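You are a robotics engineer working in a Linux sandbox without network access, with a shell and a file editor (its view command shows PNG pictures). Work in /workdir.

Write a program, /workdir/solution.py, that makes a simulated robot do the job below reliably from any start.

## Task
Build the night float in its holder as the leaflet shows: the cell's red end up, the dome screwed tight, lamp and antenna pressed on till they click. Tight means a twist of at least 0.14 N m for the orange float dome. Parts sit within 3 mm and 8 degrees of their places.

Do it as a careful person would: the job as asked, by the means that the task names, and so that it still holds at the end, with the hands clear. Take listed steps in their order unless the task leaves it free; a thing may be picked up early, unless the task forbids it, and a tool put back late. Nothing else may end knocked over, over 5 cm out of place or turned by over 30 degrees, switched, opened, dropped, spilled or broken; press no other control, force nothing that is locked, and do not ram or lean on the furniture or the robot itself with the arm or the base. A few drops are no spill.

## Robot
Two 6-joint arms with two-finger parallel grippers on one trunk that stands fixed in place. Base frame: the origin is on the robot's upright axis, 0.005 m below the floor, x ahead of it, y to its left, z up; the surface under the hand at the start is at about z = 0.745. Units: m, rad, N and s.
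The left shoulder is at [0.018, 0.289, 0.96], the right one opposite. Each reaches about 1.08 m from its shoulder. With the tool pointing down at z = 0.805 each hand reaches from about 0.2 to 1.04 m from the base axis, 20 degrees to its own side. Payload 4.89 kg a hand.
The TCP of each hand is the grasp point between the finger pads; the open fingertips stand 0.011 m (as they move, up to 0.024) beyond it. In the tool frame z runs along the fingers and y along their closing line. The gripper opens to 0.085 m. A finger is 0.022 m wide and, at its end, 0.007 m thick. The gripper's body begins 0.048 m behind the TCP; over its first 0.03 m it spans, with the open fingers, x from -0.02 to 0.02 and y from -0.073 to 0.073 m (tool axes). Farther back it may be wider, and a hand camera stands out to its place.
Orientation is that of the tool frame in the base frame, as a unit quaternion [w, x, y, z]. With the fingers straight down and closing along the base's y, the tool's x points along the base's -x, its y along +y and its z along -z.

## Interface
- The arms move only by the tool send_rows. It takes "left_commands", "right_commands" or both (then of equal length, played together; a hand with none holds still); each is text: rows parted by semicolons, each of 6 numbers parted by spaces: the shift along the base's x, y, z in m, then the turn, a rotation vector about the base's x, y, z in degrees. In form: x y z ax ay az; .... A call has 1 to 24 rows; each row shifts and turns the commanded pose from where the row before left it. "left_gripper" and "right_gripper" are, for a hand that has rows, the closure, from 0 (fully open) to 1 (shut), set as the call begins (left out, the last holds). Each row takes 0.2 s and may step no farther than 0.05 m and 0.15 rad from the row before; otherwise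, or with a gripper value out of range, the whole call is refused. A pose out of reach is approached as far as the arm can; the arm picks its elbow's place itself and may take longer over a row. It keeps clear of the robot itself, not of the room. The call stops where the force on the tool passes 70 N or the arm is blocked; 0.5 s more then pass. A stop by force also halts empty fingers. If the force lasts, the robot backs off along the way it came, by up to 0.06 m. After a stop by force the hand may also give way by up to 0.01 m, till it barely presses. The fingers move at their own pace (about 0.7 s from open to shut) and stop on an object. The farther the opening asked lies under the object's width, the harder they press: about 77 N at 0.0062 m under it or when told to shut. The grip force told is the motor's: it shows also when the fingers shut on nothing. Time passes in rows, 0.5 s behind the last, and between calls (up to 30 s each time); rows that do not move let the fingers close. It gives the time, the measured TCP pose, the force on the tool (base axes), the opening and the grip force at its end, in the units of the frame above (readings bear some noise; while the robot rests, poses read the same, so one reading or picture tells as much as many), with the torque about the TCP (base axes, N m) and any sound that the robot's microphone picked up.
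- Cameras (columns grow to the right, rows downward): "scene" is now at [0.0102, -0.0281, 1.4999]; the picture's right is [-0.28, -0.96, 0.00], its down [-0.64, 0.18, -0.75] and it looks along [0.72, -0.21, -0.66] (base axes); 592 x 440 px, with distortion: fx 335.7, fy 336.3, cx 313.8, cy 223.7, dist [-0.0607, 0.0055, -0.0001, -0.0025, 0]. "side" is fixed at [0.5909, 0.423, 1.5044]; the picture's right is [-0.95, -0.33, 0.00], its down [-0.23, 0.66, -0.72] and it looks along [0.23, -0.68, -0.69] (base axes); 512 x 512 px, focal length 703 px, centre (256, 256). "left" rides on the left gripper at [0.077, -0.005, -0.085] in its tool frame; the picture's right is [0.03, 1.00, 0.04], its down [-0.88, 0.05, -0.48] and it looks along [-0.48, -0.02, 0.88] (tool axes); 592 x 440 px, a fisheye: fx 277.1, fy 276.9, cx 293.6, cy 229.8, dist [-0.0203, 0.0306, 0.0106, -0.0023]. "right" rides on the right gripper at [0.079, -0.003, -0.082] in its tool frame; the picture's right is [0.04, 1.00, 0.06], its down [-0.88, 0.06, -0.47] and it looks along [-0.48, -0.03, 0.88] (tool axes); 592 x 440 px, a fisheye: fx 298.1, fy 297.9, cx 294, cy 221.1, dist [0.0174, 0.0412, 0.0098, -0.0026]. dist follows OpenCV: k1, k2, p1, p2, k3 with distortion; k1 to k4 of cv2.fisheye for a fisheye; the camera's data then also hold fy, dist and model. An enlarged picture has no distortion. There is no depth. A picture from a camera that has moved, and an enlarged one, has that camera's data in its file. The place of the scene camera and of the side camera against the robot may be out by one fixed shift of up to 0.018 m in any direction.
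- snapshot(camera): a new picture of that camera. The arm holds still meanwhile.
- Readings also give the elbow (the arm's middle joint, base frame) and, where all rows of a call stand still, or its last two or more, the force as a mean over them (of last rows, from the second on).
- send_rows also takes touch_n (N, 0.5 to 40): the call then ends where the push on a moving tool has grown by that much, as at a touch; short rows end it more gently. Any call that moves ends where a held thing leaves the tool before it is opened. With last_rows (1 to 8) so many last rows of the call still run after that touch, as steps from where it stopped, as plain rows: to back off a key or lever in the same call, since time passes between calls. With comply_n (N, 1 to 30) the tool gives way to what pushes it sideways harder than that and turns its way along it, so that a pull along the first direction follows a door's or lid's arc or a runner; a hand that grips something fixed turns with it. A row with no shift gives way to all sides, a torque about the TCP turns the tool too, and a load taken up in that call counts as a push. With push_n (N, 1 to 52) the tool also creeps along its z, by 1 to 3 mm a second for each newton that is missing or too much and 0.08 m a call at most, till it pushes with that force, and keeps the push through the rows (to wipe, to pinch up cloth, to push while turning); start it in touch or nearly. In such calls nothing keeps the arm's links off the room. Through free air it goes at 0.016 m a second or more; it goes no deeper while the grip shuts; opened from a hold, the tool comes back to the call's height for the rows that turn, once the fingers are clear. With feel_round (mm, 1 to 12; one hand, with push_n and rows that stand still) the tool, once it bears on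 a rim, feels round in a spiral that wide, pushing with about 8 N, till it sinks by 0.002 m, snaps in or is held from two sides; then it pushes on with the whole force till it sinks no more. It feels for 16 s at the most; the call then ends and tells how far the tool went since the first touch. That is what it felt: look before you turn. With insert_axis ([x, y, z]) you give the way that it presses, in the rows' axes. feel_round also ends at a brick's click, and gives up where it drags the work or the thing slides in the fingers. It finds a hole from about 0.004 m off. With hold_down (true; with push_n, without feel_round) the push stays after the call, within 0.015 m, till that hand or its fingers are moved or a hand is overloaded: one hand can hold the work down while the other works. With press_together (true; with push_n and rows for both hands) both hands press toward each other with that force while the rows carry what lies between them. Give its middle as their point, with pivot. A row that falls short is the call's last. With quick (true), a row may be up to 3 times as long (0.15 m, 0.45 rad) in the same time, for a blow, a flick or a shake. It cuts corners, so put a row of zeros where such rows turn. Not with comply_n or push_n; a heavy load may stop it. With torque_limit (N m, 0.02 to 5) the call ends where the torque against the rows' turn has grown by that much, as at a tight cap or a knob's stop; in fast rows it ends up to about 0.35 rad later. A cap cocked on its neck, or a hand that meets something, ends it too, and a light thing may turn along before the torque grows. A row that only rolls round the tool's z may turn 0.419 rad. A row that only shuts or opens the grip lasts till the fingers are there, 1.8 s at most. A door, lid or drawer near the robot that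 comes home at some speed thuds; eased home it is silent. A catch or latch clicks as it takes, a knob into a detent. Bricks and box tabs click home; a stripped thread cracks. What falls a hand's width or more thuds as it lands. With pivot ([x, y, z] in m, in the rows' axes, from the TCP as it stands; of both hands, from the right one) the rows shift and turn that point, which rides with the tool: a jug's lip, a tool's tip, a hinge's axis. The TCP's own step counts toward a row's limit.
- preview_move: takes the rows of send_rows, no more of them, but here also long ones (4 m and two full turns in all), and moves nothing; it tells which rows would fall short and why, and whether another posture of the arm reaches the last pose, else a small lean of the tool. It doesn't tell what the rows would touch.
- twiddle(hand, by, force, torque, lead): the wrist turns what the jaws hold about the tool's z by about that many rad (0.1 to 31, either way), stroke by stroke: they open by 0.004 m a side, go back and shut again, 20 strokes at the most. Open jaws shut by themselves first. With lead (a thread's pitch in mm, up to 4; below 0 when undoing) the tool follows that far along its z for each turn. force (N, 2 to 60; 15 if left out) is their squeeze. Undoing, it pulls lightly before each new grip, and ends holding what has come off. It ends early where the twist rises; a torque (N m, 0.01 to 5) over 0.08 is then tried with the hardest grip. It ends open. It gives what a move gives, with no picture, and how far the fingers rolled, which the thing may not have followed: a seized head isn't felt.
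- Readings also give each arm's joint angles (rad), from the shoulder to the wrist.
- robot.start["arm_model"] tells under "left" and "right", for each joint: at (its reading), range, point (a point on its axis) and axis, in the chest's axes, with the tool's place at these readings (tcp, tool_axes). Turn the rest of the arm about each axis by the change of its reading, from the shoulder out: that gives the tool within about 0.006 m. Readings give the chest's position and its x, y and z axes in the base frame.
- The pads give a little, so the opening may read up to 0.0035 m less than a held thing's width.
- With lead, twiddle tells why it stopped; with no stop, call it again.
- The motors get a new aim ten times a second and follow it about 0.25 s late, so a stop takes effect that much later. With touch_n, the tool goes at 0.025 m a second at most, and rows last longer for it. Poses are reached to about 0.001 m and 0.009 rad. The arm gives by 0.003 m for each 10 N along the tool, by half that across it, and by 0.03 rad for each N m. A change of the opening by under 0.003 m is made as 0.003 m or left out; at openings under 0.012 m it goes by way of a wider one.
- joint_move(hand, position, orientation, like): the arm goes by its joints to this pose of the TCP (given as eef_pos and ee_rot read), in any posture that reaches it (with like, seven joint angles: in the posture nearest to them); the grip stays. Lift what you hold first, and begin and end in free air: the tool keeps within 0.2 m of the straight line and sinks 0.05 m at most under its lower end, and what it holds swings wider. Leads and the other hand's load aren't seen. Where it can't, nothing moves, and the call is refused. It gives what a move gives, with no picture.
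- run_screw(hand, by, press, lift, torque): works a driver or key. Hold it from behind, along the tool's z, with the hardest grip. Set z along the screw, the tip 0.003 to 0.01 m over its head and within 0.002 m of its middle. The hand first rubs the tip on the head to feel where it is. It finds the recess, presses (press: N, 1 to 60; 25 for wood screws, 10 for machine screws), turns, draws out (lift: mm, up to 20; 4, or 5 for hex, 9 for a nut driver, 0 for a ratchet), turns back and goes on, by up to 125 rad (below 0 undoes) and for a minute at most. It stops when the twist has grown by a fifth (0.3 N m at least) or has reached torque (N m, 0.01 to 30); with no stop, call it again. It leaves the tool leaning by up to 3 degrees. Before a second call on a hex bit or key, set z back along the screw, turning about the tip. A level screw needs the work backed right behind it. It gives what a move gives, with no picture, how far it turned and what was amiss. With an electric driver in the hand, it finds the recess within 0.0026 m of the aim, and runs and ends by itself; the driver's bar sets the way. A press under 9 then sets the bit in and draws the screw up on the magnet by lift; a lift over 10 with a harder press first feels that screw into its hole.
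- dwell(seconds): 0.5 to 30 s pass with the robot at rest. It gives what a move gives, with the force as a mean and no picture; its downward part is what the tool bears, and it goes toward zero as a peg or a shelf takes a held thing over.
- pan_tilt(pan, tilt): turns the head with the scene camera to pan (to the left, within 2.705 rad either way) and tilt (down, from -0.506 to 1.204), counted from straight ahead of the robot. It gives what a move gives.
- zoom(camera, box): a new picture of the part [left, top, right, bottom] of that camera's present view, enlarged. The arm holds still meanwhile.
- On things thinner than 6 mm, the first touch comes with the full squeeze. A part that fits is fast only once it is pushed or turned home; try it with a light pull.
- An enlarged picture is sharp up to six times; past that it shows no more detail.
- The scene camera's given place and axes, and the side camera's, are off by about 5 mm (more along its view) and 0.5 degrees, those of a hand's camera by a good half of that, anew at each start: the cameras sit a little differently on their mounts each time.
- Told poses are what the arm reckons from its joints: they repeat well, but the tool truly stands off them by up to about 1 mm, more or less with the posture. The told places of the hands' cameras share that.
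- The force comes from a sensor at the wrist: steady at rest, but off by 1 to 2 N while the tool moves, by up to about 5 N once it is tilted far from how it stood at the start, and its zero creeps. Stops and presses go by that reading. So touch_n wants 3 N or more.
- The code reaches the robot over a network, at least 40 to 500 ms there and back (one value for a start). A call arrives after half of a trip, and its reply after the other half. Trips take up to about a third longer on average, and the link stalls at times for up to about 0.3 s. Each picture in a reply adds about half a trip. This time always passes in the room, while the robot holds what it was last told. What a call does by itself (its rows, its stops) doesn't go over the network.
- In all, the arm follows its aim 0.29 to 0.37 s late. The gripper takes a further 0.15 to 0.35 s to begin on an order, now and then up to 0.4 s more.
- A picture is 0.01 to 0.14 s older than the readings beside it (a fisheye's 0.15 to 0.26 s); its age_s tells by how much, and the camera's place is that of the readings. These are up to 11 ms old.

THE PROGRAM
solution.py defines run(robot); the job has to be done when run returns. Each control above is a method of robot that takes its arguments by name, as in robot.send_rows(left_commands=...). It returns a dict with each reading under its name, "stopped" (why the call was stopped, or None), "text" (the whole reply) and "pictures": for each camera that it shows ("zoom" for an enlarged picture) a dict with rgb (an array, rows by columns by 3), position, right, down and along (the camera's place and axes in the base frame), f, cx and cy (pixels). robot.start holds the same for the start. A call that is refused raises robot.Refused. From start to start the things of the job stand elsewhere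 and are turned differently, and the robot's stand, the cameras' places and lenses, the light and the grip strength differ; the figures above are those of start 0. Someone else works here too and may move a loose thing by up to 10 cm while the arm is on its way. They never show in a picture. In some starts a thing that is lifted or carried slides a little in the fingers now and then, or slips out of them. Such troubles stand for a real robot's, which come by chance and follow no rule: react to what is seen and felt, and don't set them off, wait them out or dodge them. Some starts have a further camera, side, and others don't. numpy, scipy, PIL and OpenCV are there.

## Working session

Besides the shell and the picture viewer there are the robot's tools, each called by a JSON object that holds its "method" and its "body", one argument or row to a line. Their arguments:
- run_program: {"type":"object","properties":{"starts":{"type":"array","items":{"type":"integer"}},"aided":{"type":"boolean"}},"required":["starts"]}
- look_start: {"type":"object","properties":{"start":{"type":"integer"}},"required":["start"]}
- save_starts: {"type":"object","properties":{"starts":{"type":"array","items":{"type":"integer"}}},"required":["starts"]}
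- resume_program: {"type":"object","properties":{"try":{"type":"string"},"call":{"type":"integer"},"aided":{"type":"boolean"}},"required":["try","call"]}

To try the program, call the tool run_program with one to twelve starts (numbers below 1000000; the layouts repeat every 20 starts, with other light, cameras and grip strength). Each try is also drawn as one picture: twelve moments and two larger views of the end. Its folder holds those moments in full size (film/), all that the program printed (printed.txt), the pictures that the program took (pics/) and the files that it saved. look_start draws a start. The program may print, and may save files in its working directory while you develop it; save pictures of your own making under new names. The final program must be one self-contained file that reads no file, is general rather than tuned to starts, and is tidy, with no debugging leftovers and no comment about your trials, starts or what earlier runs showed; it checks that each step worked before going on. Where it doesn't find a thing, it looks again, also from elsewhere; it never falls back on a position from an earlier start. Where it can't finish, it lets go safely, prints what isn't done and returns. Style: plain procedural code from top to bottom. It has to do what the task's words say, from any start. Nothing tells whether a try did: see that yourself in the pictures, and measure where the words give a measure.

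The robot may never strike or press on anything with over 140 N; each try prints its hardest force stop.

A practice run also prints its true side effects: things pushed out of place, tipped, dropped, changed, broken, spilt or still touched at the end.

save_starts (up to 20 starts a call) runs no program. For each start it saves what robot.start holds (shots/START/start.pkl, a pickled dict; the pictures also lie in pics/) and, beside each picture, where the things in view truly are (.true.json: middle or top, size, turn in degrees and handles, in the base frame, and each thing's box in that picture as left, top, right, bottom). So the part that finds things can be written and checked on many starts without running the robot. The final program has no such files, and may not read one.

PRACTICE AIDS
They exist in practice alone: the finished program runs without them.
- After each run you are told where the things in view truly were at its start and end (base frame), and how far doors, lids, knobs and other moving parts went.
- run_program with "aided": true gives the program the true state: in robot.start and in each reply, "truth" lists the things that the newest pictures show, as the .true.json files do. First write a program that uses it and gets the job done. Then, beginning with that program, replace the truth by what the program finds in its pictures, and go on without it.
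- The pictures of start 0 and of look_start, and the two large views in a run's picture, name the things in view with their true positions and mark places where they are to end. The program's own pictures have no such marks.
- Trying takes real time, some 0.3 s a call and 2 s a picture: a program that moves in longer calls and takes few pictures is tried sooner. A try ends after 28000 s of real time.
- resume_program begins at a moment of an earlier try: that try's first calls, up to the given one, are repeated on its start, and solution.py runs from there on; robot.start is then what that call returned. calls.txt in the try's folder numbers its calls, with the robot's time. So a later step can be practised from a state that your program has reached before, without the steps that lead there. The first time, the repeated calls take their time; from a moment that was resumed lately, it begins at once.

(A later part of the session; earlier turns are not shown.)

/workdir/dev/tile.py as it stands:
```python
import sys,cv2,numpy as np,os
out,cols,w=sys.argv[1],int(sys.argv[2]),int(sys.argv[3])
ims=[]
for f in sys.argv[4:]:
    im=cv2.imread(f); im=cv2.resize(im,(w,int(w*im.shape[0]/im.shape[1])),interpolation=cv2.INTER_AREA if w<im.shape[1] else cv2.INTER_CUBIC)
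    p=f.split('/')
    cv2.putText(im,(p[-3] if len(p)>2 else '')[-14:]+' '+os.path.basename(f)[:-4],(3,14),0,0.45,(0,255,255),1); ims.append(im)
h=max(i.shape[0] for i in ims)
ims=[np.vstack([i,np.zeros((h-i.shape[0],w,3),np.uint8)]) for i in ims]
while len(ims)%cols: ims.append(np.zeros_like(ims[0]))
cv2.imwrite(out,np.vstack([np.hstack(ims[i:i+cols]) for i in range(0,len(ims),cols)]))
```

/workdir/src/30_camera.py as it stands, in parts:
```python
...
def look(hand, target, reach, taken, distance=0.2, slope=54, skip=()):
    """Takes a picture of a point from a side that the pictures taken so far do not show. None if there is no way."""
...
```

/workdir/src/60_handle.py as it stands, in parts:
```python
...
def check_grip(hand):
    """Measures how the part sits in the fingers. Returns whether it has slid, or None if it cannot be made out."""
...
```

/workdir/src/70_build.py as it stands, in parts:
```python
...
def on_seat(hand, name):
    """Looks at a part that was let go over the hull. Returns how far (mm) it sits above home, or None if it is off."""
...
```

{"method": "run_program", "body": {
  "starts": [0,1,3,4,5,6,7,8,9,10,17,41],
  "aided": true
}}

```text
start 0: the program ran to its end; ended at 588 s after 283 calls; force stops 0; side effects: none; picture: runs/016_start0/film.png
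truly, at the start (base frame, m): brass ballast middle [0.815, 0.02, 0.766], turned -100.0 degrees; blue cell middle [0.828, -0.145, 0.773], turned 79.0 degrees; green lamp insert middle [0.702, -0.41, 0.755], turned -46.0 degrees; orange float dome middle [0.827, -0.199, 0.785], turned 51.0 degrees; lime antenna middle [0.731, -0.327, 0.788], turned -153.0 degrees; black float hull middle [0.77, -0.141, 0.806], turned -95.0 degrees
truly, at the end (base frame, m): brass ballast middle [0.77, -0.141, 0.818], turned -130.0 degrees; blue cell middle [0.77, -0.141, 0.838], turned 67.0 degrees; green lamp insert middle [0.77, -0.141, 0.857], turned -28.0 degrees; orange float dome middle [0.77, -0.141, 0.865], turned -39.0 degrees; lime antenna middle [0.77, -0.141, 0.91], turned -133.0 degrees; line spool middle [0.463, -0.811, 0.754], turned -66.0 degrees; orange carton middle [0.603, -0.79, 0.758], turned 34.0 degrees
The night float is built.

start 1: the program ran to its end; ended at 655 s after 298 calls; force stops 0; side effects: none; picture: runs/016_start1/film.png
truly, at the start (base frame, m): brass ballast middle [0.811, -0.103, 0.756], turned -54.0 degrees; blue cell middle [0.868, -0.073, 0.744], turned 35.0 degrees; green lamp insert middle [0.77, -0.353, 0.759], turned 27.0 degrees; orange float dome middle [0.721, -0.405, 0.76], turned 159.0 degrees; lime antenna middle [0.666, -0.34, 0.776], turned 30.0 degrees
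truly, at the end (base frame, m): brass ballast middle [0.722, -0.153, 0.803], turned -53.0 degrees; blue cell middle [0.722, -0.153, 0.821], turned -134.0 degrees; green lamp insert middle [0.722, -0.153, 0.838], turned 81.0 degrees; orange float dome middle [0.722, -0.153, 0.845], turned 109.0 degrees; lime antenna middle [0.722, -0.153, 0.886], turned 50.0 degrees; line spool middle [0.504, -0.844, 0.746], turned -57.0 degrees
The night float is built.

start 3: the program ran to its end; ended at 670 s after 330 calls; force stops 0; side effects: none; picture: runs/016_start3/film.png
truly, at the start (base frame, m): brass ballast middle [0.757, 0.006, 0.763], turned -144.0 degrees; blue cell middle [0.788, 0.048, 0.769], turned -64.0 degrees; green lamp insert middle [0.737, -0.186, 0.766], turned 166.0 degrees; orange float dome middle [0.683, -0.28, 0.781], turned 42.0 degrees; lime antenna middle [0.751, -0.23, 0.784], turned 77.0 degrees; black float hull middle [0.72, -0.067, 0.801], turned -73.0 degrees
truly, at the end (base frame, m): brass ballast middle [0.719, -0.068, 0.812], turned -142.0 degrees; blue cell middle [0.72, -0.068, 0.83], turned -76.0 degrees; green lamp insert middle [0.72, -0.067, 0.848], turned 172.0 degrees; orange float dome middle [0.72, -0.067, 0.855], turned 40.0 degrees; lime antenna middle [0.72, -0.067, 0.897], turned 86.0 degrees; line spool middle [0.459, -0.724, 0.752], turned -88.0 degrees; orange carton middle [0.655, -0.763, 0.753], turned -32.0 degrees; card box left front ear middle [0.43, -0.852, 0.745], turned to 0.0 degrees (shut 90.0, open 0.0); card box left side middle [0.509, -0.855, 0.745], turned to 0.0 degrees (shut 90.0, open 0.0)
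truly, parts that move: card box left front ear turns from 90 (shut) to 0 (open) degrees: 0 at the start, 0 to 0 on the way, 0 at the end; card box left side turns from 90 (shut) to 0 (open) degrees: 0 at the start, 0 to 0 on the way, 0 at the end
The night float is built.

start 4: the program ran to its end; ended at 630 s after 281 calls; force stops 0; side effects: none; picture: runs/016_start4/film.png
truly, at the start (base frame, m): brass ballast middle [0.682, 0.226, 0.767], turned 111.0 degrees; blue cell middle [0.645, 0.084, 0.773], turned 5.0 degrees; green lamp insert middle [0.605, -0.139, 0.77], turned 91.0 degrees; orange float dome middle [0.675, -0.148, 0.784], turned 179.0 degrees; lime antenna middle [0.559, -0.107, 0.787], turned 174.0 degrees; black float hull middle [0.635, 0.034, 0.803], turned -106.0 degrees; night float leaflet middle [0.886, -0.079, 0.878], turned -101.0 degrees; night float kit board middle [0.635, 0.034, 0.765], turned -106.0 degrees
truly, at the end (base frame, m): brass ballast middle [0.635, 0.034, 0.814], turned 75.0 degrees; blue cell middle [0.634, 0.034, 0.832], turned -6.0 degrees; green lamp insert middle [0.634, 0.034, 0.849], turned 100.0 degrees; orange float dome middle [0.634, 0.034, 0.857], turned -137.0 degrees; lime antenna middle [0.634, 0.034, 0.898], turned -176.0 degrees; line spool middle [0.372, -0.62, 0.757], turned -29.0 degrees; orange carton middle [0.442, -0.72, 0.758], turned -1.0 degrees; card box left back ear middle [0.451, -0.766, 0.749], turned to 0.0 degrees (shut 90.0, open 0.0); card box left side middle [0.373, -0.76, 0.749], turned to 0.0 degrees (shut 90.0, open 0.0); card box left lid wing middle [0.526, -0.782, 0.749], turned to 0.0 degrees (shut 90.0, open 0.0); card box left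 front ear middle [0.294, -0.754, 0.749], turned to 0.0 degrees (shut 90.0, open 0.0)
truly, parts that move: card box left back ear turns from 90 (shut) to 0 (open) degrees: 0 at the start, 0 to 0 on the way, 0 at the end; card box left side turns from 90 (shut) to 0 (open) degrees: 0 at the start, 0 to 0 on the way, 0 at the end; card box left lid wing turns from 90 (shut) to 0 (open) degrees: 0 at the start, 0 to 0 on the way, 0 at the end; card box left front ear turns from 90 (shut) to 0 (open) degrees: 0 at the start, 0 to 0 on the way, 0 at the end
The night float is built.

start 5: the program ran to its end; ended at 696 s after 339 calls; force stops 0; side effects: none; picture: runs/016_start5/film.png
truly, at the start (base frame, m): brass ballast middle [0.641, 0.101, 0.759], turned -164.0 degrees; blue cell middle [0.597, 0.018, 0.766], turned 31.0 degrees; green lamp insert middle [0.691, -0.064, 0.763], turned 127.0 degrees; orange float dome middle [0.725, -0.126, 0.777], turned 135.0 degrees; lime antenna middle [0.638, -0.188, 0.78], turned -112.0 degrees; black float hull middle [0.67, -0.004, 0.797], turned -86.0 degrees; night float kit board middle [0.67, -0.004, 0.758], turned -86.0 degrees
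truly, at the end (base frame, m): brass ballast middle [0.668, -0.003, 0.808], turned -170.0 degrees; blue cell middle [0.667, -0.004, 0.827], turned 16.0 degrees; green lamp insert middle [0.667, -0.003, 0.844], turned 135.0 degrees; orange float dome middle [0.667, -0.003, 0.852], turned -52.0 degrees; lime antenna middle [0.667, -0.003, 0.895], turned -112.0 degrees; line spool middle [0.463, -0.732, 0.748], turned -84.0 degrees; orange carton middle [0.647, -0.669, 0.749], turned -28.0 degrees; card box left side middle [0.529, -0.813, 0.741], turned to 0.0 degrees (shut 90.0, open 0.0); card box left front ear middle [0.45, -0.819, 0.741], turned to 0.0 degrees (shut 90.0, open 0.0); card box left back ear middle [0.606, -0.809, 0.741], turned to 0.0 degrees (shut 90.0, open 0.0)
truly, parts that move: card box left side turns from 90 (shut) to 0 (open) degrees: 0 at the start, 0 to 0 on the way, 0 at the end; card box left front ear turns from 90 (shut) to 0 (open) degrees: 0 at the start, 0 to 0 on the way, 0 at the end; card box left back ear turns from 90 (shut) to 0 (open) degrees: 0 at the start, 0 to 0 on the way, 0 at the end
The night float is built.

start 6: the program ran to its end; ended at 622 s after 255 calls; force stops 0; side effects: none; picture: runs/016_start6/film.png
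truly, at the start (base frame, m): brass ballast middle [0.765, 0.103, 0.764], turned 117.0 degrees; blue cell middle [0.848, -0.025, 0.771], turned 166.0 degrees; green lamp insert middle [0.807, -0.226, 0.768], turned -13.0 degrees; orange float dome middle [0.717, -0.098, 0.783], turned -128.0 degrees; lime antenna middle [0.716, -0.203, 0.787], turned 96.0 degrees; orange carton middle [0.673, -0.661, 0.753], turned -21.0 degrees; black float hull middle [0.73, 0.002, 0.805], turned -86.0 degrees; line spool middle [0.576, -0.681, 0.752], turned -88.0 degrees
truly, at the end (base frame, m): brass ballast middle [0.729, 0.002, 0.817], turned 106.0 degrees; blue cell middle [0.73, 0.001, 0.837], turned 157.0 degrees; green lamp insert middle [0.729, 0.001, 0.855], turned 6.0 degrees; orange float dome middle [0.729, 0.001, 0.864], turned 134.0 degrees; lime antenna middle [0.729, 0.001, 0.91], turned 117.0 degrees; line spool middle [0.576, -0.681, 0.752], turned -88.0 degrees; orange carton middle [0.673, -0.661, 0.753], turned -21.0 degrees; card box left front ear middle [0.522, -0.816, 0.744], turned to 0.0 degrees (shut 90.0, open 0.0); card box left side middle [0.601, -0.81, 0.744], turned to 0.0 degrees (shut 90.0, open 0.0)
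truly, parts that move: card box left front ear turns from 90 (shut) to 0 (open) degrees: 0 at the start, 0 to 0 on the way, 0 at the end; card box left side turns from 90 (shut) to 0 (open) degrees: 0 at the start, 0 to 0 on the way, 0 at the end
The night float is built.

start 7: the program ran to its end; ended at 549 s after 257 calls; force stops 0; side effects: none; picture: runs/016_start7/film.png
truly, at the start (base frame, m): brass ballast middle [0.793, 0.12, 0.752], turned 11.0 degrees; blue cell middle [0.752, 0.043, 0.759], turned -122.0 degrees; green lamp insert middle [0.799, -0.308, 0.755], turned -176.0 degrees; orange float dome middle [0.721, -0.188, 0.771], turned 12.0 degrees; lime antenna middle [0.719, -0.294, 0.774], turned -84.0 degrees; black float hull middle [0.75, -0.092, 0.791], turned -91.0 degrees; night float kit board middle [0.75, -0.092, 0.75], turned -91.0 degrees
truly, at the end (base frame, m): brass ballast middle [0.75, -0.092, 0.803], turned 0.0 degrees; blue cell middle [0.749, -0.093, 0.823], turned -133.0 degrees; green lamp insert middle [0.75, -0.092, 0.841], turned -157.0 degrees; orange float dome middle [0.75, -0.092, 0.849], turned -102.0 degrees; lime antenna middle [0.75, -0.093, 0.894], turned -64.0 degrees; line spool middle [0.488, -0.774, 0.74], turned -83.0 degrees; orange carton middle [0.625, -0.739, 0.741], turned 18.0 degrees
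The night float is built.

start 8: the program ran to its end; ended at 512 s after 245 calls; force stops 0; side effects: none; picture: runs/016_start8/film.png
truly, at the start (base frame, m): brass ballast middle [0.827, -0.068, 0.751], turned 135.0 degrees; blue cell middle [0.775, -0.037, 0.757], turned 108.0 degrees; green lamp insert middle [0.803, -0.219, 0.754], turned 82.0 degrees; orange float dome middle [0.794, -0.328, 0.76], turned -176.0 degrees; lime antenna middle [0.713, -0.241, 0.771], turned -37.0 degrees; black float hull middle [0.732, -0.084, 0.787], turned -91.0 degrees; night float kit board middle [0.732, -0.084, 0.749], turned -91.0 degrees
truly, at the end (base frame, m): brass ballast middle [0.734, -0.083, 0.798], turned 135.0 degrees; blue cell middle [0.733, -0.083, 0.816], turned 109.0 degrees; green lamp insert middle [0.733, -0.083, 0.833], turned 89.0 degrees; orange float dome middle [0.734, -0.083, 0.84], turned 162.0 degrees; lime antenna middle [0.734, -0.083, 0.881], turned -28.0 degrees; line spool middle [0.496, -0.773, 0.741], turned -29.0 degrees
The night float is built.

start 9: the program ran to its end; ended at 356 s after 197 calls; force stops 0; side effects: nf dome is still touched; picture: runs/016_start9/film.png
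truly, at the start (base frame, m): brass ballast middle [0.693, 0.141, 0.753], turned 21.0 degrees; blue cell middle [0.744, 0.115, 0.76], turned 160.0 degrees; green lamp insert middle [0.766, -0.007, 0.757], turned -153.0 degrees; orange float dome middle [0.806, -0.157, 0.772], turned -158.0 degrees; lime antenna middle [0.633, -0.152, 0.775], turned -105.0 degrees; black float hull middle [0.7, 0.03, 0.791], turned -92.0 degrees; night float kit board middle [0.7, 0.03, 0.752], turned -92.0 degrees
truly, at the end (base frame, m): brass ballast middle [0.476, -0.526, 0.961], turned 100.0 degrees; blue cell middle [0.477, -0.526, 0.979], turned -145.0 degrees; green lamp insert middle [0.479, -0.526, 0.997], turned -84.0 degrees; orange float dome middle [0.48, -0.526, 1.01], turned -69.0 degrees; lime antenna middle [0.634, -0.152, 0.775], turned -105.0 degrees; black float hull middle [0.475, -0.527, 0.949], turned -23.0 degrees; line spool middle [0.427, -0.657, 0.742], turned -87.0 degrees; orange carton middle [0.574, -0.701, 0.743], turned -50.0 degrees; card box left side middle [0.485, -0.763, 0.735], turned to 0.0 degrees (shut 90.0, open 0.0); card box left front ear middle [0.405, -0.761, 0.735], turned to 0.0 degrees (shut 90.0, open 0.0); card box left back ear middle [0.562, -0.766, 0.735], turned to 0.0 degrees (shut 90.0, open 0.0); card box left lid wing middle [0.638, -0.778, 0.735], turned to 0.0 degrees (shut 90.0, open 0.0); card box middle [0.481, -0.874, 0.735], turned -92.0 degrees; card box front wall middle [0.403, -0.871, 0.735], turned to -0.0 degrees (shut 90.0, open 0.0)
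truly, parts that move: card box left side turns from 90 (shut) to 0 (open) degrees: 0 at the start, 0 to 0 on the way, 0 at the end; card box left front ear turns from 90 (shut) to 0 (open) degrees: 0 at the start, 0 to 0 on the way, 0 at the end; card box left back ear turns from 90 (shut) to 0 (open) degrees: 0 at the start, 0 to 0 on the way, 0 at the end; card box left lid wing turns from 90 (shut) to 0 (open) degrees: 0 at the start, 0 to 0 on the way, 0 at the end; card box front wall turns from 90 (shut) to 0 (open) degrees: -0 at the start, -0 to -0 on the way, -0 at the end
Not done: there is no way to put the dome down. Still to be fitted: dome, antenna.

start 10: the program ran to its end; ended at 535 s after 259 calls; force stops 0; side effects: none; picture: runs/016_start10/film.png
truly, at the start (base frame, m): brass ballast middle [0.722, 0.047, 0.756], turned -31.0 degrees; blue cell middle [0.746, 0.168, 0.763], turned -56.0 degrees; green lamp insert middle [0.744, -0.168, 0.76], turned -98.0 degrees; orange float dome middle [0.698, -0.137, 0.775], turned 122.0 degrees; lime antenna middle [0.634, -0.165, 0.778], turned -107.0 degrees; black float hull middle [0.673, 0.007, 0.795], turned -95.0 degrees; night float kit board middle [0.673, 0.007, 0.755], turned -95.0 degrees
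truly, at the end (base frame, m): brass ballast middle [0.672, 0.008, 0.807], turned -28.0 degrees; blue cell middle [0.673, 0.007, 0.826], turned -47.0 degrees; green lamp insert middle [0.673, 0.007, 0.845], turned -88.0 degrees; orange float dome middle [0.673, 0.007, 0.853], turned 49.0 degrees; lime antenna middle [0.673, 0.007, 0.897], turned -97.0 degrees; orange carton middle [0.551, -0.635, 0.749], turned -31.0 degrees; line spool middle [0.341, -0.65, 0.745], turned -92.0 degrees; card box left back ear middle [0.488, -0.779, 0.737], turned to 0.0 degrees (shut 90.0, open 0.0); card box left side middle [0.411, -0.772, 0.737], turned to 0.0 degrees (shut 90.0, open 0.0); card box left front ear middle [0.332, -0.765, 0.737], turned to 0.0 degrees (shut 90.0, open 0.0); card box left lid wing middle [0.564, -0.795, 0.737], turned to 0.0 degrees (shut 90.0, open 0.0)
truly, parts that move: card box left back ear turns from 90 (shut) to 0 (open) degrees: 0 at the start, 0 to 0 on the way, 0 at the end; card box left side turns from 90 (shut) to 0 (open) degrees: 0 at the start, 0 to 0 on the way, 0 at the end; card box left front ear turns from 90 (shut) to 0 (open) degrees: 0 at the start, 0 to 0 on the way, 0 at the end; card box left lid wing turns from 90 (shut) to 0 (open) degrees: 0 at the start, 0 to 0 on the way, 0 at the end
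The night float is built.

start 17: the program ran to its end; ended at 559 s after 292 calls; force stops 0; side effects: none; picture: runs/016_start17/film.png
truly, at the start (base frame, m): brass ballast middle [0.921, 0.147, 0.737], turned -6.0 degrees; blue cell middle [0.856, 0.051, 0.757], turned 128.0 degrees; green lamp insert middle [0.793, -0.031, 0.754], turned 9.0 degrees; orange float dome middle [0.79, -0.134, 0.768], turned 114.0 degrees; lime antenna middle [0.728, -0.105, 0.771], turned -178.0 degrees
truly, at the end (base frame, m): brass ballast middle [0.776, 0.075, 0.798], turned -17.0 degrees; blue cell middle [0.777, 0.075, 0.816], turned 124.0 degrees; green lamp insert middle [0.777, 0.075, 0.833], turned 18.0 degrees; orange float dome middle [0.777, 0.075, 0.84], turned 48.0 degrees; lime antenna middle [0.777, 0.075, 0.882], turned -167.0 degrees; line spool middle [0.512, -0.603, 0.741], turned -101.0 degrees; card box left front ear middle [0.517, -0.728, 0.733], turned to 0.0 degrees (shut 90.0, open 0.0); card box left side middle [0.596, -0.726, 0.733], turned to 0.0 degrees (shut 90.0, open 0.0); orange carton middle [0.722, -0.673, 0.745], turned -30.0 degrees; card box left back ear middle [0.673, -0.725, 0.733], turned to 0.0 degrees (shut 90.0, open 0.0); card box inner wall middle [0.475, -0.839, 0.733], turned to 0.0 degrees (shut 90.0, open 0.0); card box wall top middle [0.497, -0.838, 0.733], turned to -0.0 degrees (shut 90.0, open 0.0); card box front wall middle [0.519, -0.838, 0.733], turned to -0.0 degrees (shut 90.0, open 0.0); card box middle [0.598, -0.837, 0.733], turned -89.0 degrees
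truly, parts that move: card box left front ear turns from 90 (shut) to 0 (open) degrees: 0 at the start, 0 to 0 on the way, 0 at the end; card box left side turns from 90 (shut) to 0 (open) degrees: 0 at the start, 0 to 0 on the way, 0 at the end; card box left back ear turns from 90 (shut) to 0 (open) degrees: 0 at the start, 0 to 0 on the way, 0 at the end; card box inner wall turns from 90 (shut) to 0 (open) degrees: 0 at the start, 0 to 0 on the way, 0 at the end; card box wall top turns from 90 (shut) to 0 (open) degrees: -0 at the start, -0 to -0 on the way, -0 at the end; card box front wall turns from 90 (shut) to 0 (open) degrees: -0 at the start, -0 to -0 on the way, -0 at the end
The night float is built.

start 41: the program ran to its end; ended at 575 s after 267 calls; force stops 0; side effects: none; picture: runs/016_start41/film.png
truly, at the start (base frame, m): brass ballast middle [0.811, -0.103, 0.756], turned -54.0 degrees; blue cell middle [0.845, -0.055, 0.75], turned 56.0 degrees; green lamp insert middle [0.77, -0.353, 0.759], turned 27.0 degrees; orange float dome middle [0.721, -0.405, 0.76], turned 159.0 degrees; lime antenna middle [0.666, -0.34, 0.776], turned 30.0 degrees; black float hull middle [0.722, -0.154, 0.792], turned -91.0 degrees
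truly, at the end (base frame, m): brass ballast middle [0.722, -0.153, 0.803], turned -49.0 degrees; blue cell middle [0.723, -0.154, 0.821], turned 45.0 degrees; green lamp insert middle [0.722, -0.153, 0.838], turned 46.0 degrees; orange float dome middle [0.722, -0.153, 0.845], turned 109.0 degrees; lime antenna middle [0.722, -0.153, 0.886], turned 50.0 degrees; line spool middle [0.504, -0.844, 0.746], turned -57.0 degrees
The night float is built.
```

```bash
cd /workdir; sed -n '/install lamp/,$p' runs/016_start9/log.txt | cut -c1-220; for d in runs/016_*; do echo $d $(tail -1 $d/log.txt | sed 's/np.float64//g'); done
```

```text
135 261 install lamp -> None 3.2s
139 271   recognise dome [0.89, 0.83] mid [ 805.6 -155.6  771. ] tilt 0.0 | err [-0.4  1.4 -1. ] true tilt 0 0.2s
139 271  locate dome right -> True 0.3s
139 271  plan_grasp right dome -> ([ 805.6 -155.6  774. ], R(z [ 0.  0. -1.] x [0. 1. 0.]), 0.05889) 0.0s
141 273   fit pick dome [0.58] moved [0.2 0.  0. ] 0.0 deg mid [ 805.8 -155.6  771. ] tilt 0.0 | err [-0.2  1.4 -1. ] true tilt 0
144 282  pick right dome -> True 0.1s
147 285    grip dome sup 0.76 mid [700.3  30.6 879.9] tilt 1.2 | err [-0.7  1.6  0.9] true tilt 0
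147 285   check_grip right -> True 0.1s
149 287    grip dome sup 0.74 mid [700.2  30.4 878.9] tilt 0.1 | err [-0.8  1.4  0.9] true tilt 1
149 287   check_grip right -> False 0.1s
151 294   ! send_rows the force on the tool changed by as much as was as [] [700.7  30.  856.3] [-0.3, 0.6, 1.2] -0.02 0.0435
152 294    grip dome sup 0.58 mid [700.4  30.8 854.4] tilt 0.6 | err [-0.6  1.8  1.4] true tilt 0
152 294   check_grip right -> False 0.1s
152 294   depth right -> 85.27 0.0s
155 297    grip dome sup 0.48 mid [700.5  30.1 878.5] tilt 0.4 | err [-0.5  1.1  1.5] true tilt 0
155 297   check_grip right -> False 0.1s
157 301   ! send_rows the force on the tool changed by as much as was as [] [700.2  30.4 877.3] [0.1, 0.0, -0.5] 0.0 0.0435
158 301    grip dome sup 0.56 mid [699.9  31.2 875.4] tilt 0.2 | err [-0.1  1.2  1.4] true tilt 0
158 301   check_grip right -> False 0.1s
158 301   depth right -> 106.8 0.0s
161 304    grip dome sup 0.62 mid [701.8  31.1 878. ] tilt 0.2 | err [-0.2  1.1  2. ] true tilt 0
161 304   check_grip right -> False 0.1s
163 308   ! send_rows the force on the tool changed by as much as was as [] [702.7  29.6 879.4] [0.4, 0.3, 0.2] 0.0 0.0435
164 308    grip dome sup 0.72 mid [702.4  30.4 877.5] tilt 0.2 | err [-0.6  1.4  1.5] true tilt 0
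164 308   check_grip right -> False 0.1s
164 308   depth right -> 109 0.0s
167 311    grip dome sup 0.71 mid [698.1  30.4 878.8] tilt 0.2 | err [-0.9  1.4  1.8] true tilt 0
167 311   check_grip right -> False 0.1s
169 316   ! send_rows the force on the tool changed by as much as was as [] [698.7  30.1 870.1] [0.8, 1.2, -0.3] 0.0 0.0435
170 316    grip dome sup 0.61 mid [698.4  30.9 868.2] tilt 0.2 | err [-0.6  1.9  1.2] true tilt 0
170 316   check_grip right -> False 0.1s
170 316   depth right -> 99.42 0.0s
173 319    grip dome sup 0.68 mid [701.   32.4 878.2] tilt 0.2 | err [-1.   1.4  1.2] true tilt 0
173 319   check_grip right -> False 0.1s
175 323   ! send_rows the force on the tool changed by as much as was as [] [700.6  30.5 877.3] [-0.7, -0.3, 0.4] 0.0 0.0435
176 323    grip dome sup 0.71 mid [700.3  31.3 875.4] tilt 0.4 | err [-0.7  1.3  1.4] true tilt 0
176 323   check_grip right -> False 0.1s
176 323   depth right -> 106.8 0.0s
179 326    grip dome sup 0.65 mid [699.1  28.8 878.1] tilt 0.3 | err [-0.9  1.8  1.1] true tilt 0
179 326   check_grip right -> False 0.1s
181 329   ! send_rows the force on the tool changed by as much as was as [] [699.4  27.7 879.2] [0.8, 0.5, 0.5] -0.01 0.0435
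182 329    grip dome sup 0.55 mid [699.1  28.5 877.3] tilt 0.6 | err [-0.9  1.5  1.3] true tilt 0
182 329   check_grip right -> False 0.1s
182 329   depth right -> 108.8 0.0s
185 333    grip dome sup 0.74 mid [699.2  32.  878.6] tilt 0.2 | err [-0.8  2.   1.6] true tilt 0
185 333   check_grip right -> False 0.1s
187 339   ! send_rows the force on the tool changed by as much as was as [] [699.8  31.1 856.3] [0.6, -0.4, 0.4] 0.0 0.0435
188 339    grip dome sup 0.64 mid [699.5  31.9 854.4] tilt 0.4 | err [-0.5  1.9  1.4] true tilt 0
188 339   check_grip right -> False 0.1s
188 339   depth right -> 85.27 0.0s
191 343    grip dome sup 0.61 mid [701.6  28.7 878.5] tilt 0.1 | err [-0.4  1.7  1.5] true tilt 0
191 343   check_grip right -> False 0.1s
193 346   ! send_rows the force on the tool changed by as much as was as [] [701.8  27.9 879.1] [0.6, 0.4, 0.2] 0.0 0.0435
194 346    grip dome sup 0.73 mid [701.5  28.7 877.2] tilt 0.6 | err [-0.5  1.7  1.2] true tilt 0
194 346   check_grip right -> False 0.1s
194 346   depth right -> 108.7 0.0s
195 348  offer right dome -> False 1.9s
196 351   travel right [618.6 -38.8 833.7] -> False 0.0s
197 355 travel right [ 480.1 -524.8 1033.4] -> False 0.0s
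197 355 end scale 0.975 heights {'ballast': np.float64(1.0), 'cell': np.float64(1.0), 'lamp': np.float64(1.1), 'dome': np.float64(6.7), 'antenna': np.float64(-277.4)} hull tilt 5
runs/016_start0 283 588 end scale 1.041 heights {'ballast': (0.2), 'cell': (1.0), 'lamp': (0.9), 'dome': (0.8), 'antenna': (1.0)} hull tilt 0
runs/016_start1 298 655 end scale 0.944 heights {'ballast': (0.3), 'cell': (0.9), 'lamp': (0.6), 'dome': (0.2), 'antenna': (0.6)} hull tilt 0
runs/016_start10 259 535 end scale 1.037 heights {'ballast': (0.3), 'cell': (0.1), 'lamp': (0.1), 'dome': (0.0), 'antenna': (-0.6)} hull tilt 0
runs/016_start17 292 559 end scale 0.936 heights {'ballast': (0.5), 'cell': (1.2), 'lamp': (1.1), 'dome': (0.7), 'antenna': (2.6)} hull tilt 0
runs/016_start3 330 670 end scale 0.964 heights {'ballast': (0.1), 'cell': (0.3), 'lamp': (0.7), 'dome': (0.1), 'antenna': (0.7)} hull tilt 0
runs/016_start4 281 630 end scale 0.956 heights {'ballast': (0.2), 'cell': (0.5), 'lamp': (0.0), 'dome': (0.6), 'antenna': (0.5)} hull tilt 0
runs/016_start41 267 575 end scale 0.934 heights {'ballast': (0.5), 'cell': (1.3), 'lamp': (1.2), 'dome': (0.9), 'antenna': (1.8)} hull tilt 0
runs/016_start5 339 696 end scale 0.985 heights {'ballast': (-0.1), 'cell': (0.7), 'lamp': (-0.4), 'dome': (-0.1), 'antenna': (0.6)} hull tilt 0
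runs/016_start6 255 621 end scale 1.053 heights {'ballast': (0.1), 'cell': (0.6), 'lamp': (-0.6), 'dome': (0.1), 'antenna': (0.8)} hull tilt 0
runs/016_start7 257 549 end scale 1.025 heights {'ballast': (0.4), 'cell': (1.4), 'lamp': (0.7), 'dome': (0.7), 'antenna': (1.6)} hull tilt 0
runs/016_start8 245 512 end scale 0.936 heights {'ballast': (0.5), 'cell': (1.2), 'lamp': (1.1), 'dome': (0.7), 'antenna': (1.5)} hull tilt 0
runs/016_start9 197 355 end scale 0.975 heights {'ballast': (1.0), 'cell': (1.0), 'lamp': (1.1), 'dome': (6.7), 'antenna': (-277.4)} hull tilt 5
```

```bash
cd /workdir && cat > dev/odd.sh <<'EOF'
#!/bin/bash
# prints what was out of the ordinary in each try
for d in "$@"; do echo "== $d"; grep -E -- "-> False|check_grip.*-> (True|None)|left the tool|on_seat.*None|put_down|search|thud|pop|crack|blocked|look.*None|70 N|snap|Traceback" $d/log.txt | grep -v "check_grip.*-> False" | cut -c1-170; done
EOF
chmod +x dev/odd.sh; dev/odd.sh runs/016_*
```

```text
== runs/016_start0
46 95   check_grip left -> True 0.5s
49 98   check_grip left -> True 0.5s
49 98  offer left ballast -> False 1.0s
53 108  put_down left -> None 0.0s
86 165  search cell -> True 0.2s
91 177  locate dome right -> False 0.1s
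148 276   ! send_rows None ['snap'] [ 771.4 -141.2  881.8] [-0.6, -0.6, 18.8] 0.0 0.0112
158 290  search dome -> True 0.1s
262 555   ! send_rows the force on the tool changed by as much as was as ['snap'] [ 769.9 -140.9  910.2] [0.3, 0.2, -0.4] 0.0 0.0136
== runs/016_start1
35 72   check_grip right -> True 0.4s
36 74  offer right ballast -> False 0.5s
40 85  put_down right -> None 0.0s
103 200   check_grip right -> None 0.8s
103 200  offer right lamp -> False 0.8s
107 212  put_down right -> None 0.0s
122 254  put_down right -> None 0.1s
157 323   ! send_rows None ['snap'] [ 723.3 -152.8  862.5] [-0.8, -0.1, 27.7] 0.03 0.0104
287 636   ! send_rows None ['snap'] [ 722.1 -153.2  934.6] [0.0, -0.1, 41.9] 0.03 0.0
== runs/016_start10
126 231   ! send_rows None ['snap'] [673.2   7.2 868.8] [-0.4, -0.1, 38.4] 0.01 0.01
251 522   ! send_rows None ['snap'] [672.6   7.4 948.2] [0.7, 0.2, 12.8] 0.03 0.0
== runs/016_start17
113 210   check_grip left -> True 0.1s
133 244   ! send_rows None ['snap'] [778.9  73.7 858.2] [-0.2, -0.7, 8.8] -0.01 0.01
282 543   ! send_rows None ['snap'] [777.   75.2 930.5] [0.9, -0.6, 34.7] 0.01 0.0
== runs/016_start3
46 88   check_grip right -> True 0.5s
47 89  offer right ballast -> False 0.9s
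51 100  put_down right -> None 0.0s
156 277   ! send_rows None ['snap'] [721.2 -67.4 872.2] [-1.2, -0.3, 31.2] 0.0 0.0111
290 599   check_grip right -> True 0.1s
291 600  offer right antenna -> False 0.2s
295 611  put_down right -> None 0.0s
323 656   ! send_rows None ['snap'] [720.7 -67.5 947.8] [0.6, -1.1, 8.2] -0.01 0.0
== runs/016_start4
131 256   ! send_rows None ['snap'] [634.8  33.6 873.3] [-0.8, -0.5, 35.4] -0.01 0.0108
271 612   ! send_rows None ['snap'] [634.4  33.4 946.8] [0.5, 0.5, 34.0] 0.02 0.0
== runs/016_start41
39 76   check_grip right -> True 0.5s
40 78  offer right ballast -> False 0.5s
44 89  put_down right -> None 0.0s
125 234   ! send_rows None ['snap'] [ 722.8 -154.   862.4] [-0.3, -0.3, 20.7] -0.02 0.0107
256 556   ! send_rows None ['snap'] [ 724.4 -152.7  934.4] [0.1, 0.2, 42.8] -0.01 0.0
== runs/016_start5
73 142  locate dome right -> False 0.1s
82 162  pick right lamp -> False 0.1s
116 234   ! send_rows None ['snap'] [671.2  -3.8 869.9] [-0.3, 0.2, 5.3] 0.0 0.0109
230 518   check_grip right -> True 0.1s
278 578  offer right antenna -> False 1.5s
282 589  put_down right -> None 0.0s
292 608    ! send_rows the held thing left the tool; the commanded pose i [] [616.3 -42.1 928. ] [1.2, 0.0, -0.9] 0.01 0.0039
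292 608   travel right [670.   -4.  931.9] -> False 0.0s
292 608  offer right antenna -> False 0.0s
298 618  on_seat right antenna -> None 2.1s
301 625  search antenna -> True 0.1s
331 680   ! send_rows None ['snap'] [667.6  -3.8 945.1] [0.6, 0.1, 16.5] 0.0 0.0
== runs/016_start6
118 259   ! send_rows None ['snap'] [730.1   2.7 880.8] [-0.9, -0.5, 5.8] 0.0 0.0107
247 603   ! send_rows None ['snap'] [729.8   1.8 962.2] [-1.0, -0.9, 4.8] 0.0 0.0
== runs/016_start7
116 227   ! send_rows the force on the tool changed by as much as was as ['snap'] [751.1 -91.8 867.4] [-0.2, -0.7, 0.5] 0.02 0.0108
249 533   ! send_rows None ['snap'] [749.5 -92.  945.7] [0.3, -0.9, 14.8] 0.01 0.0
== runs/016_start8
110 198   ! send_rows None ['snap'] [734.5 -81.7 856.9] [-0.4, -0.3, 35.0] 0.01 0.0108
237 498   ! send_rows None ['snap'] [734.  -82.7 930.3] [-0.2, 0.0, 12.2] 0.0 0.0
== runs/016_start9
124 245   ! send_rows None ['snap'] [699.1  31.1 864.3] [0.0, -0.2, 47.3] -0.01 0.0113
147 285   check_grip right -> True 0.1s
195 348  offer right dome -> False 1.9s
196 351   travel right [618.6 -38.8 833.7] -> False 0.0s
197 355 travel right [ 480.1 -524.8 1033.4] -> False 0.0s
```

```bash
cd /workdir && g(){ awk -v a=$2 -v b=$3 '$1>=a && $1<=b' runs/016_start$1/log.txt | cut -c1-200; echo; }; g 0 40 50; g 1 29 36; g 1 90 135; g 3 284 295; g 5 220 305; g 17 108 118; rm -f view/t.png; python3 dev/tile.py view/t.png 6 300 runs/016_start0/o004[69]*.jpg runs/016_start1/o0035* runs/016_start1/o0103* runs/016_start1/o011* runs/016_start3/o0046* runs/016_start3/o0290* runs/016_start41/o0039* runs/016_start5/o023[0-9]* runs/016_start17/o0113* runs/016_start9/o0147*
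```

```text
40 84   fit pick ballast [0.91] moved [-0.   0.1  0. ] 0.0 deg mid [814.7  19.8 766.4] tilt 0.0 | err [-0.3 -0.2  0.4] true tilt 0
43 92  pick left ballast -> True 0.1s
46 95    grip ballast sup 0.82 mid [ 769.9 -139.2  866.4] tilt 20.8 | err [-0.1  1.8 -0.6] true tilt 0
46 95   check_grip left -> True 0.5s
49 98    grip ballast sup 0.77 mid [ 769.4 -141.   856. ] tilt 1.1 | err [ -0.6   1.  -12. ] true tilt 20
49 98   check_grip left -> True 0.5s
49 98  offer left ballast -> False 1.0s

29 64  pick right ballast -> True 0.1s
32 68    grip ballast sup 0.98 mid [ 722.4 -152.8  847.9] tilt 0.2 | err [ 0.4  0.2 -0.1] true tilt 0
32 68   check_grip right -> False 0.1s
35 72    grip ballast sup 0.86 mid [ 722.1 -151.1  839.6] tilt 21.0 | err [0.1 1.9 2.6] true tilt 0
35 72   check_grip right -> True 0.4s
36 74  offer right ballast -> False 0.5s

91 178   recognise dome [0.89, 0.99] mid [ 721.6 -405.2  760.4] tilt 0.0 | err [ 0.6 -0.2  0.4] true tilt 0 0.2s
91 178  locate dome right -> True 0.3s
95 185   recognise lamp [0.95, 0.84] mid [ 769.9 -352.2  759.4] tilt 0.0 | err [-0.1  0.8  0.4] true tilt 0 0.1s
95 185  locate lamp right -> True 0.2s
95 185  plan_grasp right lamp -> ([ 769.9 -352.2  776.8], R(z [ 0.  0. -1.] x [-0. -1.  0.]), 0.04131) 0.0s
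97 187   fit pick lamp [0.87] moved [-0.1 -0.4 -0. ] 0.0 deg mid [ 769.8 -352.6  759.4] tilt 0.0 | err [-0.2  0.4  0.4] true tilt 0
100 196  pick right lamp -> True 0.1s
103 200    grip lamp sup 0.33 mid [ 722.  -153.2  850.1] tilt 0.2 | err [ 0.  -0.2  0.1] true tilt 0
103 200   check_grip right -> None 0.8s
103 200  offer right lamp -> False 0.8s
105 208   ! send_rows the force on the tool changed by as much as was as [] [ 640.6 -220.2  777.8] [-0.2, 0.0, 0.7] 0.02 0.0252
107 212  put_down right -> None 0.0s
111 219   recognise lamp [0.35, 0.96] mid [ 637.3 -221.8  751.2] tilt 178.6 | err [ 0.3  0.2 -7.8] true tilt 0 1.5s
113 225   recognise lamp [0.36, 0.96, 0.93] mid [ 637.5 -221.8  751.2] tilt 178.7 | err [ 0.5  0.2 -7.8] true tilt 0 2.3s
113 225  locate lamp right -> True 4.0s
113 225  plan_grasp right lamp -> None 0.0s
113 225  plan_grasp right lamp -> None 0.6s
113 225  plan_grasp right lamp -> None 0.6s
113 225  plan_grasp right lamp -> ([ 627.8 -234.1  772.2], R(z [ 0.5  0.7 -0.5] x [0.3 0.4 0.9]), 0.04131) 0.5s
115 233   fit pick lamp [0.68] moved [-0.1 -0.5 -0. ] 0.0 deg mid [ 637.4 -222.3  751.2] tilt 178.7 | err [ 0.4 -0.3 -7.8] true tilt 0
118 242  pick right lamp -> True 0.1s
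120 250   ! send_rows the force on the tool changed by as much as was as [] [ 644.1 -209.6  779.9] [-0.4, -0.4, 1.7] 0.04 0.0252
122 254  put_down right -> None 0.1s
126 260   recognise lamp [0.87, 0.64] mid [ 640.8 -231.1  763.6] tilt 86.4 | err [-2.2 -8.1  0.6] true tilt 90 1.6s
128 266   recognise lamp [0.93, 0.53, 0.94] mid [ 643.5 -222.9  763.4] tilt 89.5 | err [0.5 0.1 0.4] true tilt 90 2.3s
128 266  locate lamp right -> True 4.0s
128 266  plan_grasp right lamp -> ([ 645.5 -207.9  779. ], R(z [-0.  -0.5 -0.9] x [-0.3 -0.8  0.5]), 0.04131) 0.0s
130 271   fit pick lamp [0.84] moved [-0.2 -0.2 -0. ] 0.0 deg mid [ 643.3 -223.1  763.4] tilt 89.5 | err [ 0.3 -0.1  0.4] true tilt 90
133 279  pick right lamp -> True 0.1s

284 591  pick right antenna -> True 0.1s
287 594    grip antenna sup 0.62 mid [719.8 -67.5 911.6] tilt 0.1 | err [ 0.8 -0.5 -2.4] true tilt 0
287 594   check_grip right -> False 0.1s
289 599   ! send_rows the force on the tool changed by as much as was as [] [720.  -67.4 898. ] [0.4, -0.7, 0.7] -0.01 0.0128
290 599    grip antenna sup 0.71 mid [720.  -67.4 898.2] tilt 0.4 | err [ 0.  -0.4 -0.8] true tilt 0
290 599   check_grip right -> True 0.1s
291 600  offer right antenna -> False 0.2s
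293 607   ! send_rows the force on the tool changed by as much as was as [] [ 664.8 -158.5  783.4] [0.8, -0.6, 0.9] 0.0 0.0128
295 611  put_down right -> None 0.0s

222 504   recognise antenna [0.85, 0.99] mid [ 638.3 -188.3  780.7] tilt 0.0 | err [ 0.3 -0.3  0.7] true tilt 0 0.1s
222 504  locate antenna right -> True 0.2s
222 504  plan_grasp right antenna -> ([ 638.3 -188.3  781.4], R(z [ 0.  0. -1.] x [-0.2 -1.   0. ]), 0.02881) 0.0s
224 507   fit pick antenna [0.92] moved [-0.1  0.2 -0. ] 0.0 deg mid [ 638.2 -188.1  780.7] tilt 0.0 | err [ 0.2 -0.1  0.7] true tilt 0
227 515  pick right antenna -> True 0.1s
230 518    grip antenna sup 0.21 mid [670.4  -4.4 909.7] tilt 4.2 | err [ 0.4  1.6 -1.3] true tilt 4
230 518   check_grip right -> True 0.1s
232 520    grip antenna sup 0.17 mid [671.1  -4.4 912.2] tilt 0.2 | err [ 1.1  2.6 -0.8] true tilt 3
232 520   check_grip right -> False 0.1s
234 525   ! send_rows the force on the tool changed by as much as was as [] [670.   -4.3 905.3] [0.3, -0.2, 0.0] 0.02 0.0133
235 525    grip antenna sup 0.15 mid [670.   -3.9 902.6] tilt 0.1 | err [ 1.   2.1 -0.4] true tilt 3
235 525   check_grip right -> False 0.1s
235 525   depth right -> 123.7 0.0s
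238 528    grip antenna sup 0.22 mid [670.6  -4.  911.7] tilt 0.4 | err [ 0.6  2.  -1.3] true tilt 3
238 528   check_grip right -> False 0.1s
240 532   ! send_rows the force on the tool changed by as much as was as [] [670.3  -4.2 905.2] [0.8, 0.6, 0.8] 0.03 0.0127
241 532    grip antenna sup 0.21 mid [670.3  -3.8 902.5] tilt 0.3 | err [ 0.3  2.2 -0.5] true tilt 3
241 532   check_grip right -> False 0.1s
241 532   depth right -> 123.6 0.0s
244 535    grip antenna sup 0.16 mid [673.   -3.6 912. ] tilt 0.5 | err [ 1.   2.4 -1. ] true tilt 3
244 535   check_grip right -> False 0.1s
246 540   ! send_rows the force on the tool changed by as much as was as [] [672.6  -4.8 905.2] [0.1, -0.2, 0.9] 0.02 0.0127
247 540    grip antenna sup 0.21 mid [672.6  -4.5 902.5] tilt 0.2 | err [ 0.6  2.5 -0.5] true tilt 2
247 540   check_grip right -> False 0.1s
247 540   depth right -> 123.6 0.0s
250 543    grip antenna sup 0.20 mid [668.3  -4.1 911.7] tilt 0.4 | err [ 1.3  1.9 -1.3] true tilt 3
250 543   check_grip right -> False 0.1s
252 547   ! send_rows the force on the tool changed by as much as was as [] [668.6  -4.5 904.9] [1.3, -0.3, 1.2] 0.01 0.0127
253 547    grip antenna sup 0.17 mid [668.6  -4.1 902.2] tilt 0.2 | err [ 0.6  1.9 -0.8] true tilt 3
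253 547   check_grip right -> False 0.1s
253 547   depth right -> 123.3 0.0s
256 550    grip antenna sup 0.19 mid [670.9  -2.1 911.8] tilt 0.4 | err [ 0.9  1.9 -1.2] true tilt 2
256 550   check_grip right -> False 0.1s
258 554   ! send_rows the force on the tool changed by as much as was as [] [671.9  -2.5 905.1] [0.2, 0.6, 1.1] 0.01 0.0127
259 554    grip antenna sup 0.19 mid [671.9  -2.1 902.4] tilt 0.2 | err [ 0.9  1.9 -0.6] true tilt 2
259 554   check_grip right -> False 0.1s
259 554   depth right -> 123.5 0.0s
262 557    grip antenna sup 0.24 mid [669.5  -6.1 911.8] tilt 0.2 | err [ 0.5  1.9 -1.2] true tilt 2
262 557   check_grip right -> False 0.1s
264 562   ! send_rows the force on the tool changed by as much as was as [] [669.5  -6.5 905.1] [-0.3, -0.7, 0.7] 0.01 0.0127
265 562    grip antenna sup 0.27 mid [669.5  -6.2 902.4] tilt 0.3 | err [ 0.5  1.8 -0.6] true tilt 2
265 562   check_grip right -> False 0.1s
265 562   depth right -> 123.5 0.0s
268 565    grip antenna sup 0.24 mid [669.6  -2.2 911.5] tilt 0.4 | err [ 0.6  1.8 -0.5] true tilt 2
268 565   check_grip right -> False 0.1s
270 569   ! send_rows the force on the tool changed by as much as was as [] [670.   -2.7 905.1] [0.7, 0.8, 0.3] 0.02 0.0127
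271 569    grip antenna sup 0.19 mid [670.   -2.3 902.4] tilt 0.1 | err [ 1.   2.7 -0.6] true tilt 2
271 569   check_grip right -> False 0.1s
271 569   depth right -> 123.5 0.0s
274 572    grip antenna sup 0.23 mid [671.7  -5.3 911.7] tilt 0.7 | err [ 0.7  2.7 -1.3] true tilt 2
274 572   check_grip right -> False 0.1s
276 576   ! send_rows the force on the tool changed by as much as was as [] [671.9  -5.5 905.1] [0.2, 0.5, 0.7] 0.0 0.0127
277 576    grip antenna sup 0.25 mid [671.9  -5.1 902.4] tilt 0.3 | err [ 0.9  1.9 -0.6] true tilt 2
277 576   check_grip right -> False 0.1s
277 576   depth right -> 123.5 0.0s
278 578  offer right antenna -> False 1.5s
280 585   ! send_rows the force on the tool changed by as much as was as [] [593.8 -78.3 781.9] [0.2, 0.1, 1.0] 0.02 0.0127
282 589  put_down right -> None 0.0s
286 596   recognise antenna [0.89, 0.99] mid [594.  -80.  780.7] tilt 0.0 | err [ 0.  -0.   0.7] true tilt 0 0.1s
286 596  locate antenna right -> True 0.3s
286 596  plan_grasp right antenna -> ([594.  -80.  781.4], R(z [ 0.  0. -1.] x [-1.  0.  0.]), 0.02881) 0.0s
288 598   fit pick antenna [0.96] moved [0.2 0.1 0. ] 0.0 deg mid [594.2 -79.9 780.7] tilt 0.0 | err [0.2 0.1 0.7] true tilt 0
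291 606  pick right antenna -> True 0.1s
292 608    ! send_rows the held thing left the tool; the commanded pose i [] [616.3 -42.1 928. ] [1.2, 0.0, -0.9] 0.01 0.0039
292 608   travel right [670.   -4.  931.9] -> False 0.0s
292 608  offer right antenna -> False 0.0s
298 618   fit inspect hull [0.65, 0.66] moved [-2.2  0.2 -0. ] 0.4 deg mid [668.   -3.8 797.6] tilt 0.4 | err [ 1.  -0.8  0.6] true tilt 0
298 618   recognise antenna [0.0, 0.0] mid [667.3  -3.9 897.4] tilt 0.0 | err [ 93.3  77.1 117.4] true tilt 0 1.8s
298 618  on_seat right antenna -> None 2.1s
301 625  search antenna -> True 0.1s
305 634   recognise antenna [0.98, 0.94] mid [573.7 -81.2 780.7] tilt 0.0 | err [-0.3 -0.2  0.7] true tilt 0 0.1s
305 634  locate antenna right -> True 0.2s
305 634  plan_grasp right antenna -> ([573.7 -81.2 781.4], R(z [ 0.  0. -1.] x [ 0.8 -0.6  0. ]), 0.02881) 0.0s

110 206    grip lamp sup 0.22 mid [778.   73.5 844.8] tilt 0.4 | err [-0.  -0.5 -0.2] true tilt 1
110 206   check_grip left -> False 0.1s
112 210   ! send_rows the force on the tool changed by as much as was as [] [777.8  73.3 852.3] [0.3, -0.4, 1.1] -0.02 0.0252
113 210    grip lamp sup 0.87 mid [777.9  73.4 832. ] tilt 0.6 | err [-0.1 -0.6 -2. ] true tilt 0
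113 210   check_grip left -> True 0.1s
116 213    grip lamp sup 0.90 mid [777.8  72.5 844.3] tilt 0.2 | err [-0.2 -0.5 -2.7] true tilt 1
116 213   check_grip left -> False 0.1s
118 217   ! send_rows the force on the tool changed by as much as was as [] [778.1  73.4 852.3] [0.4, -0.4, 1.3] -0.02 0.0252
```

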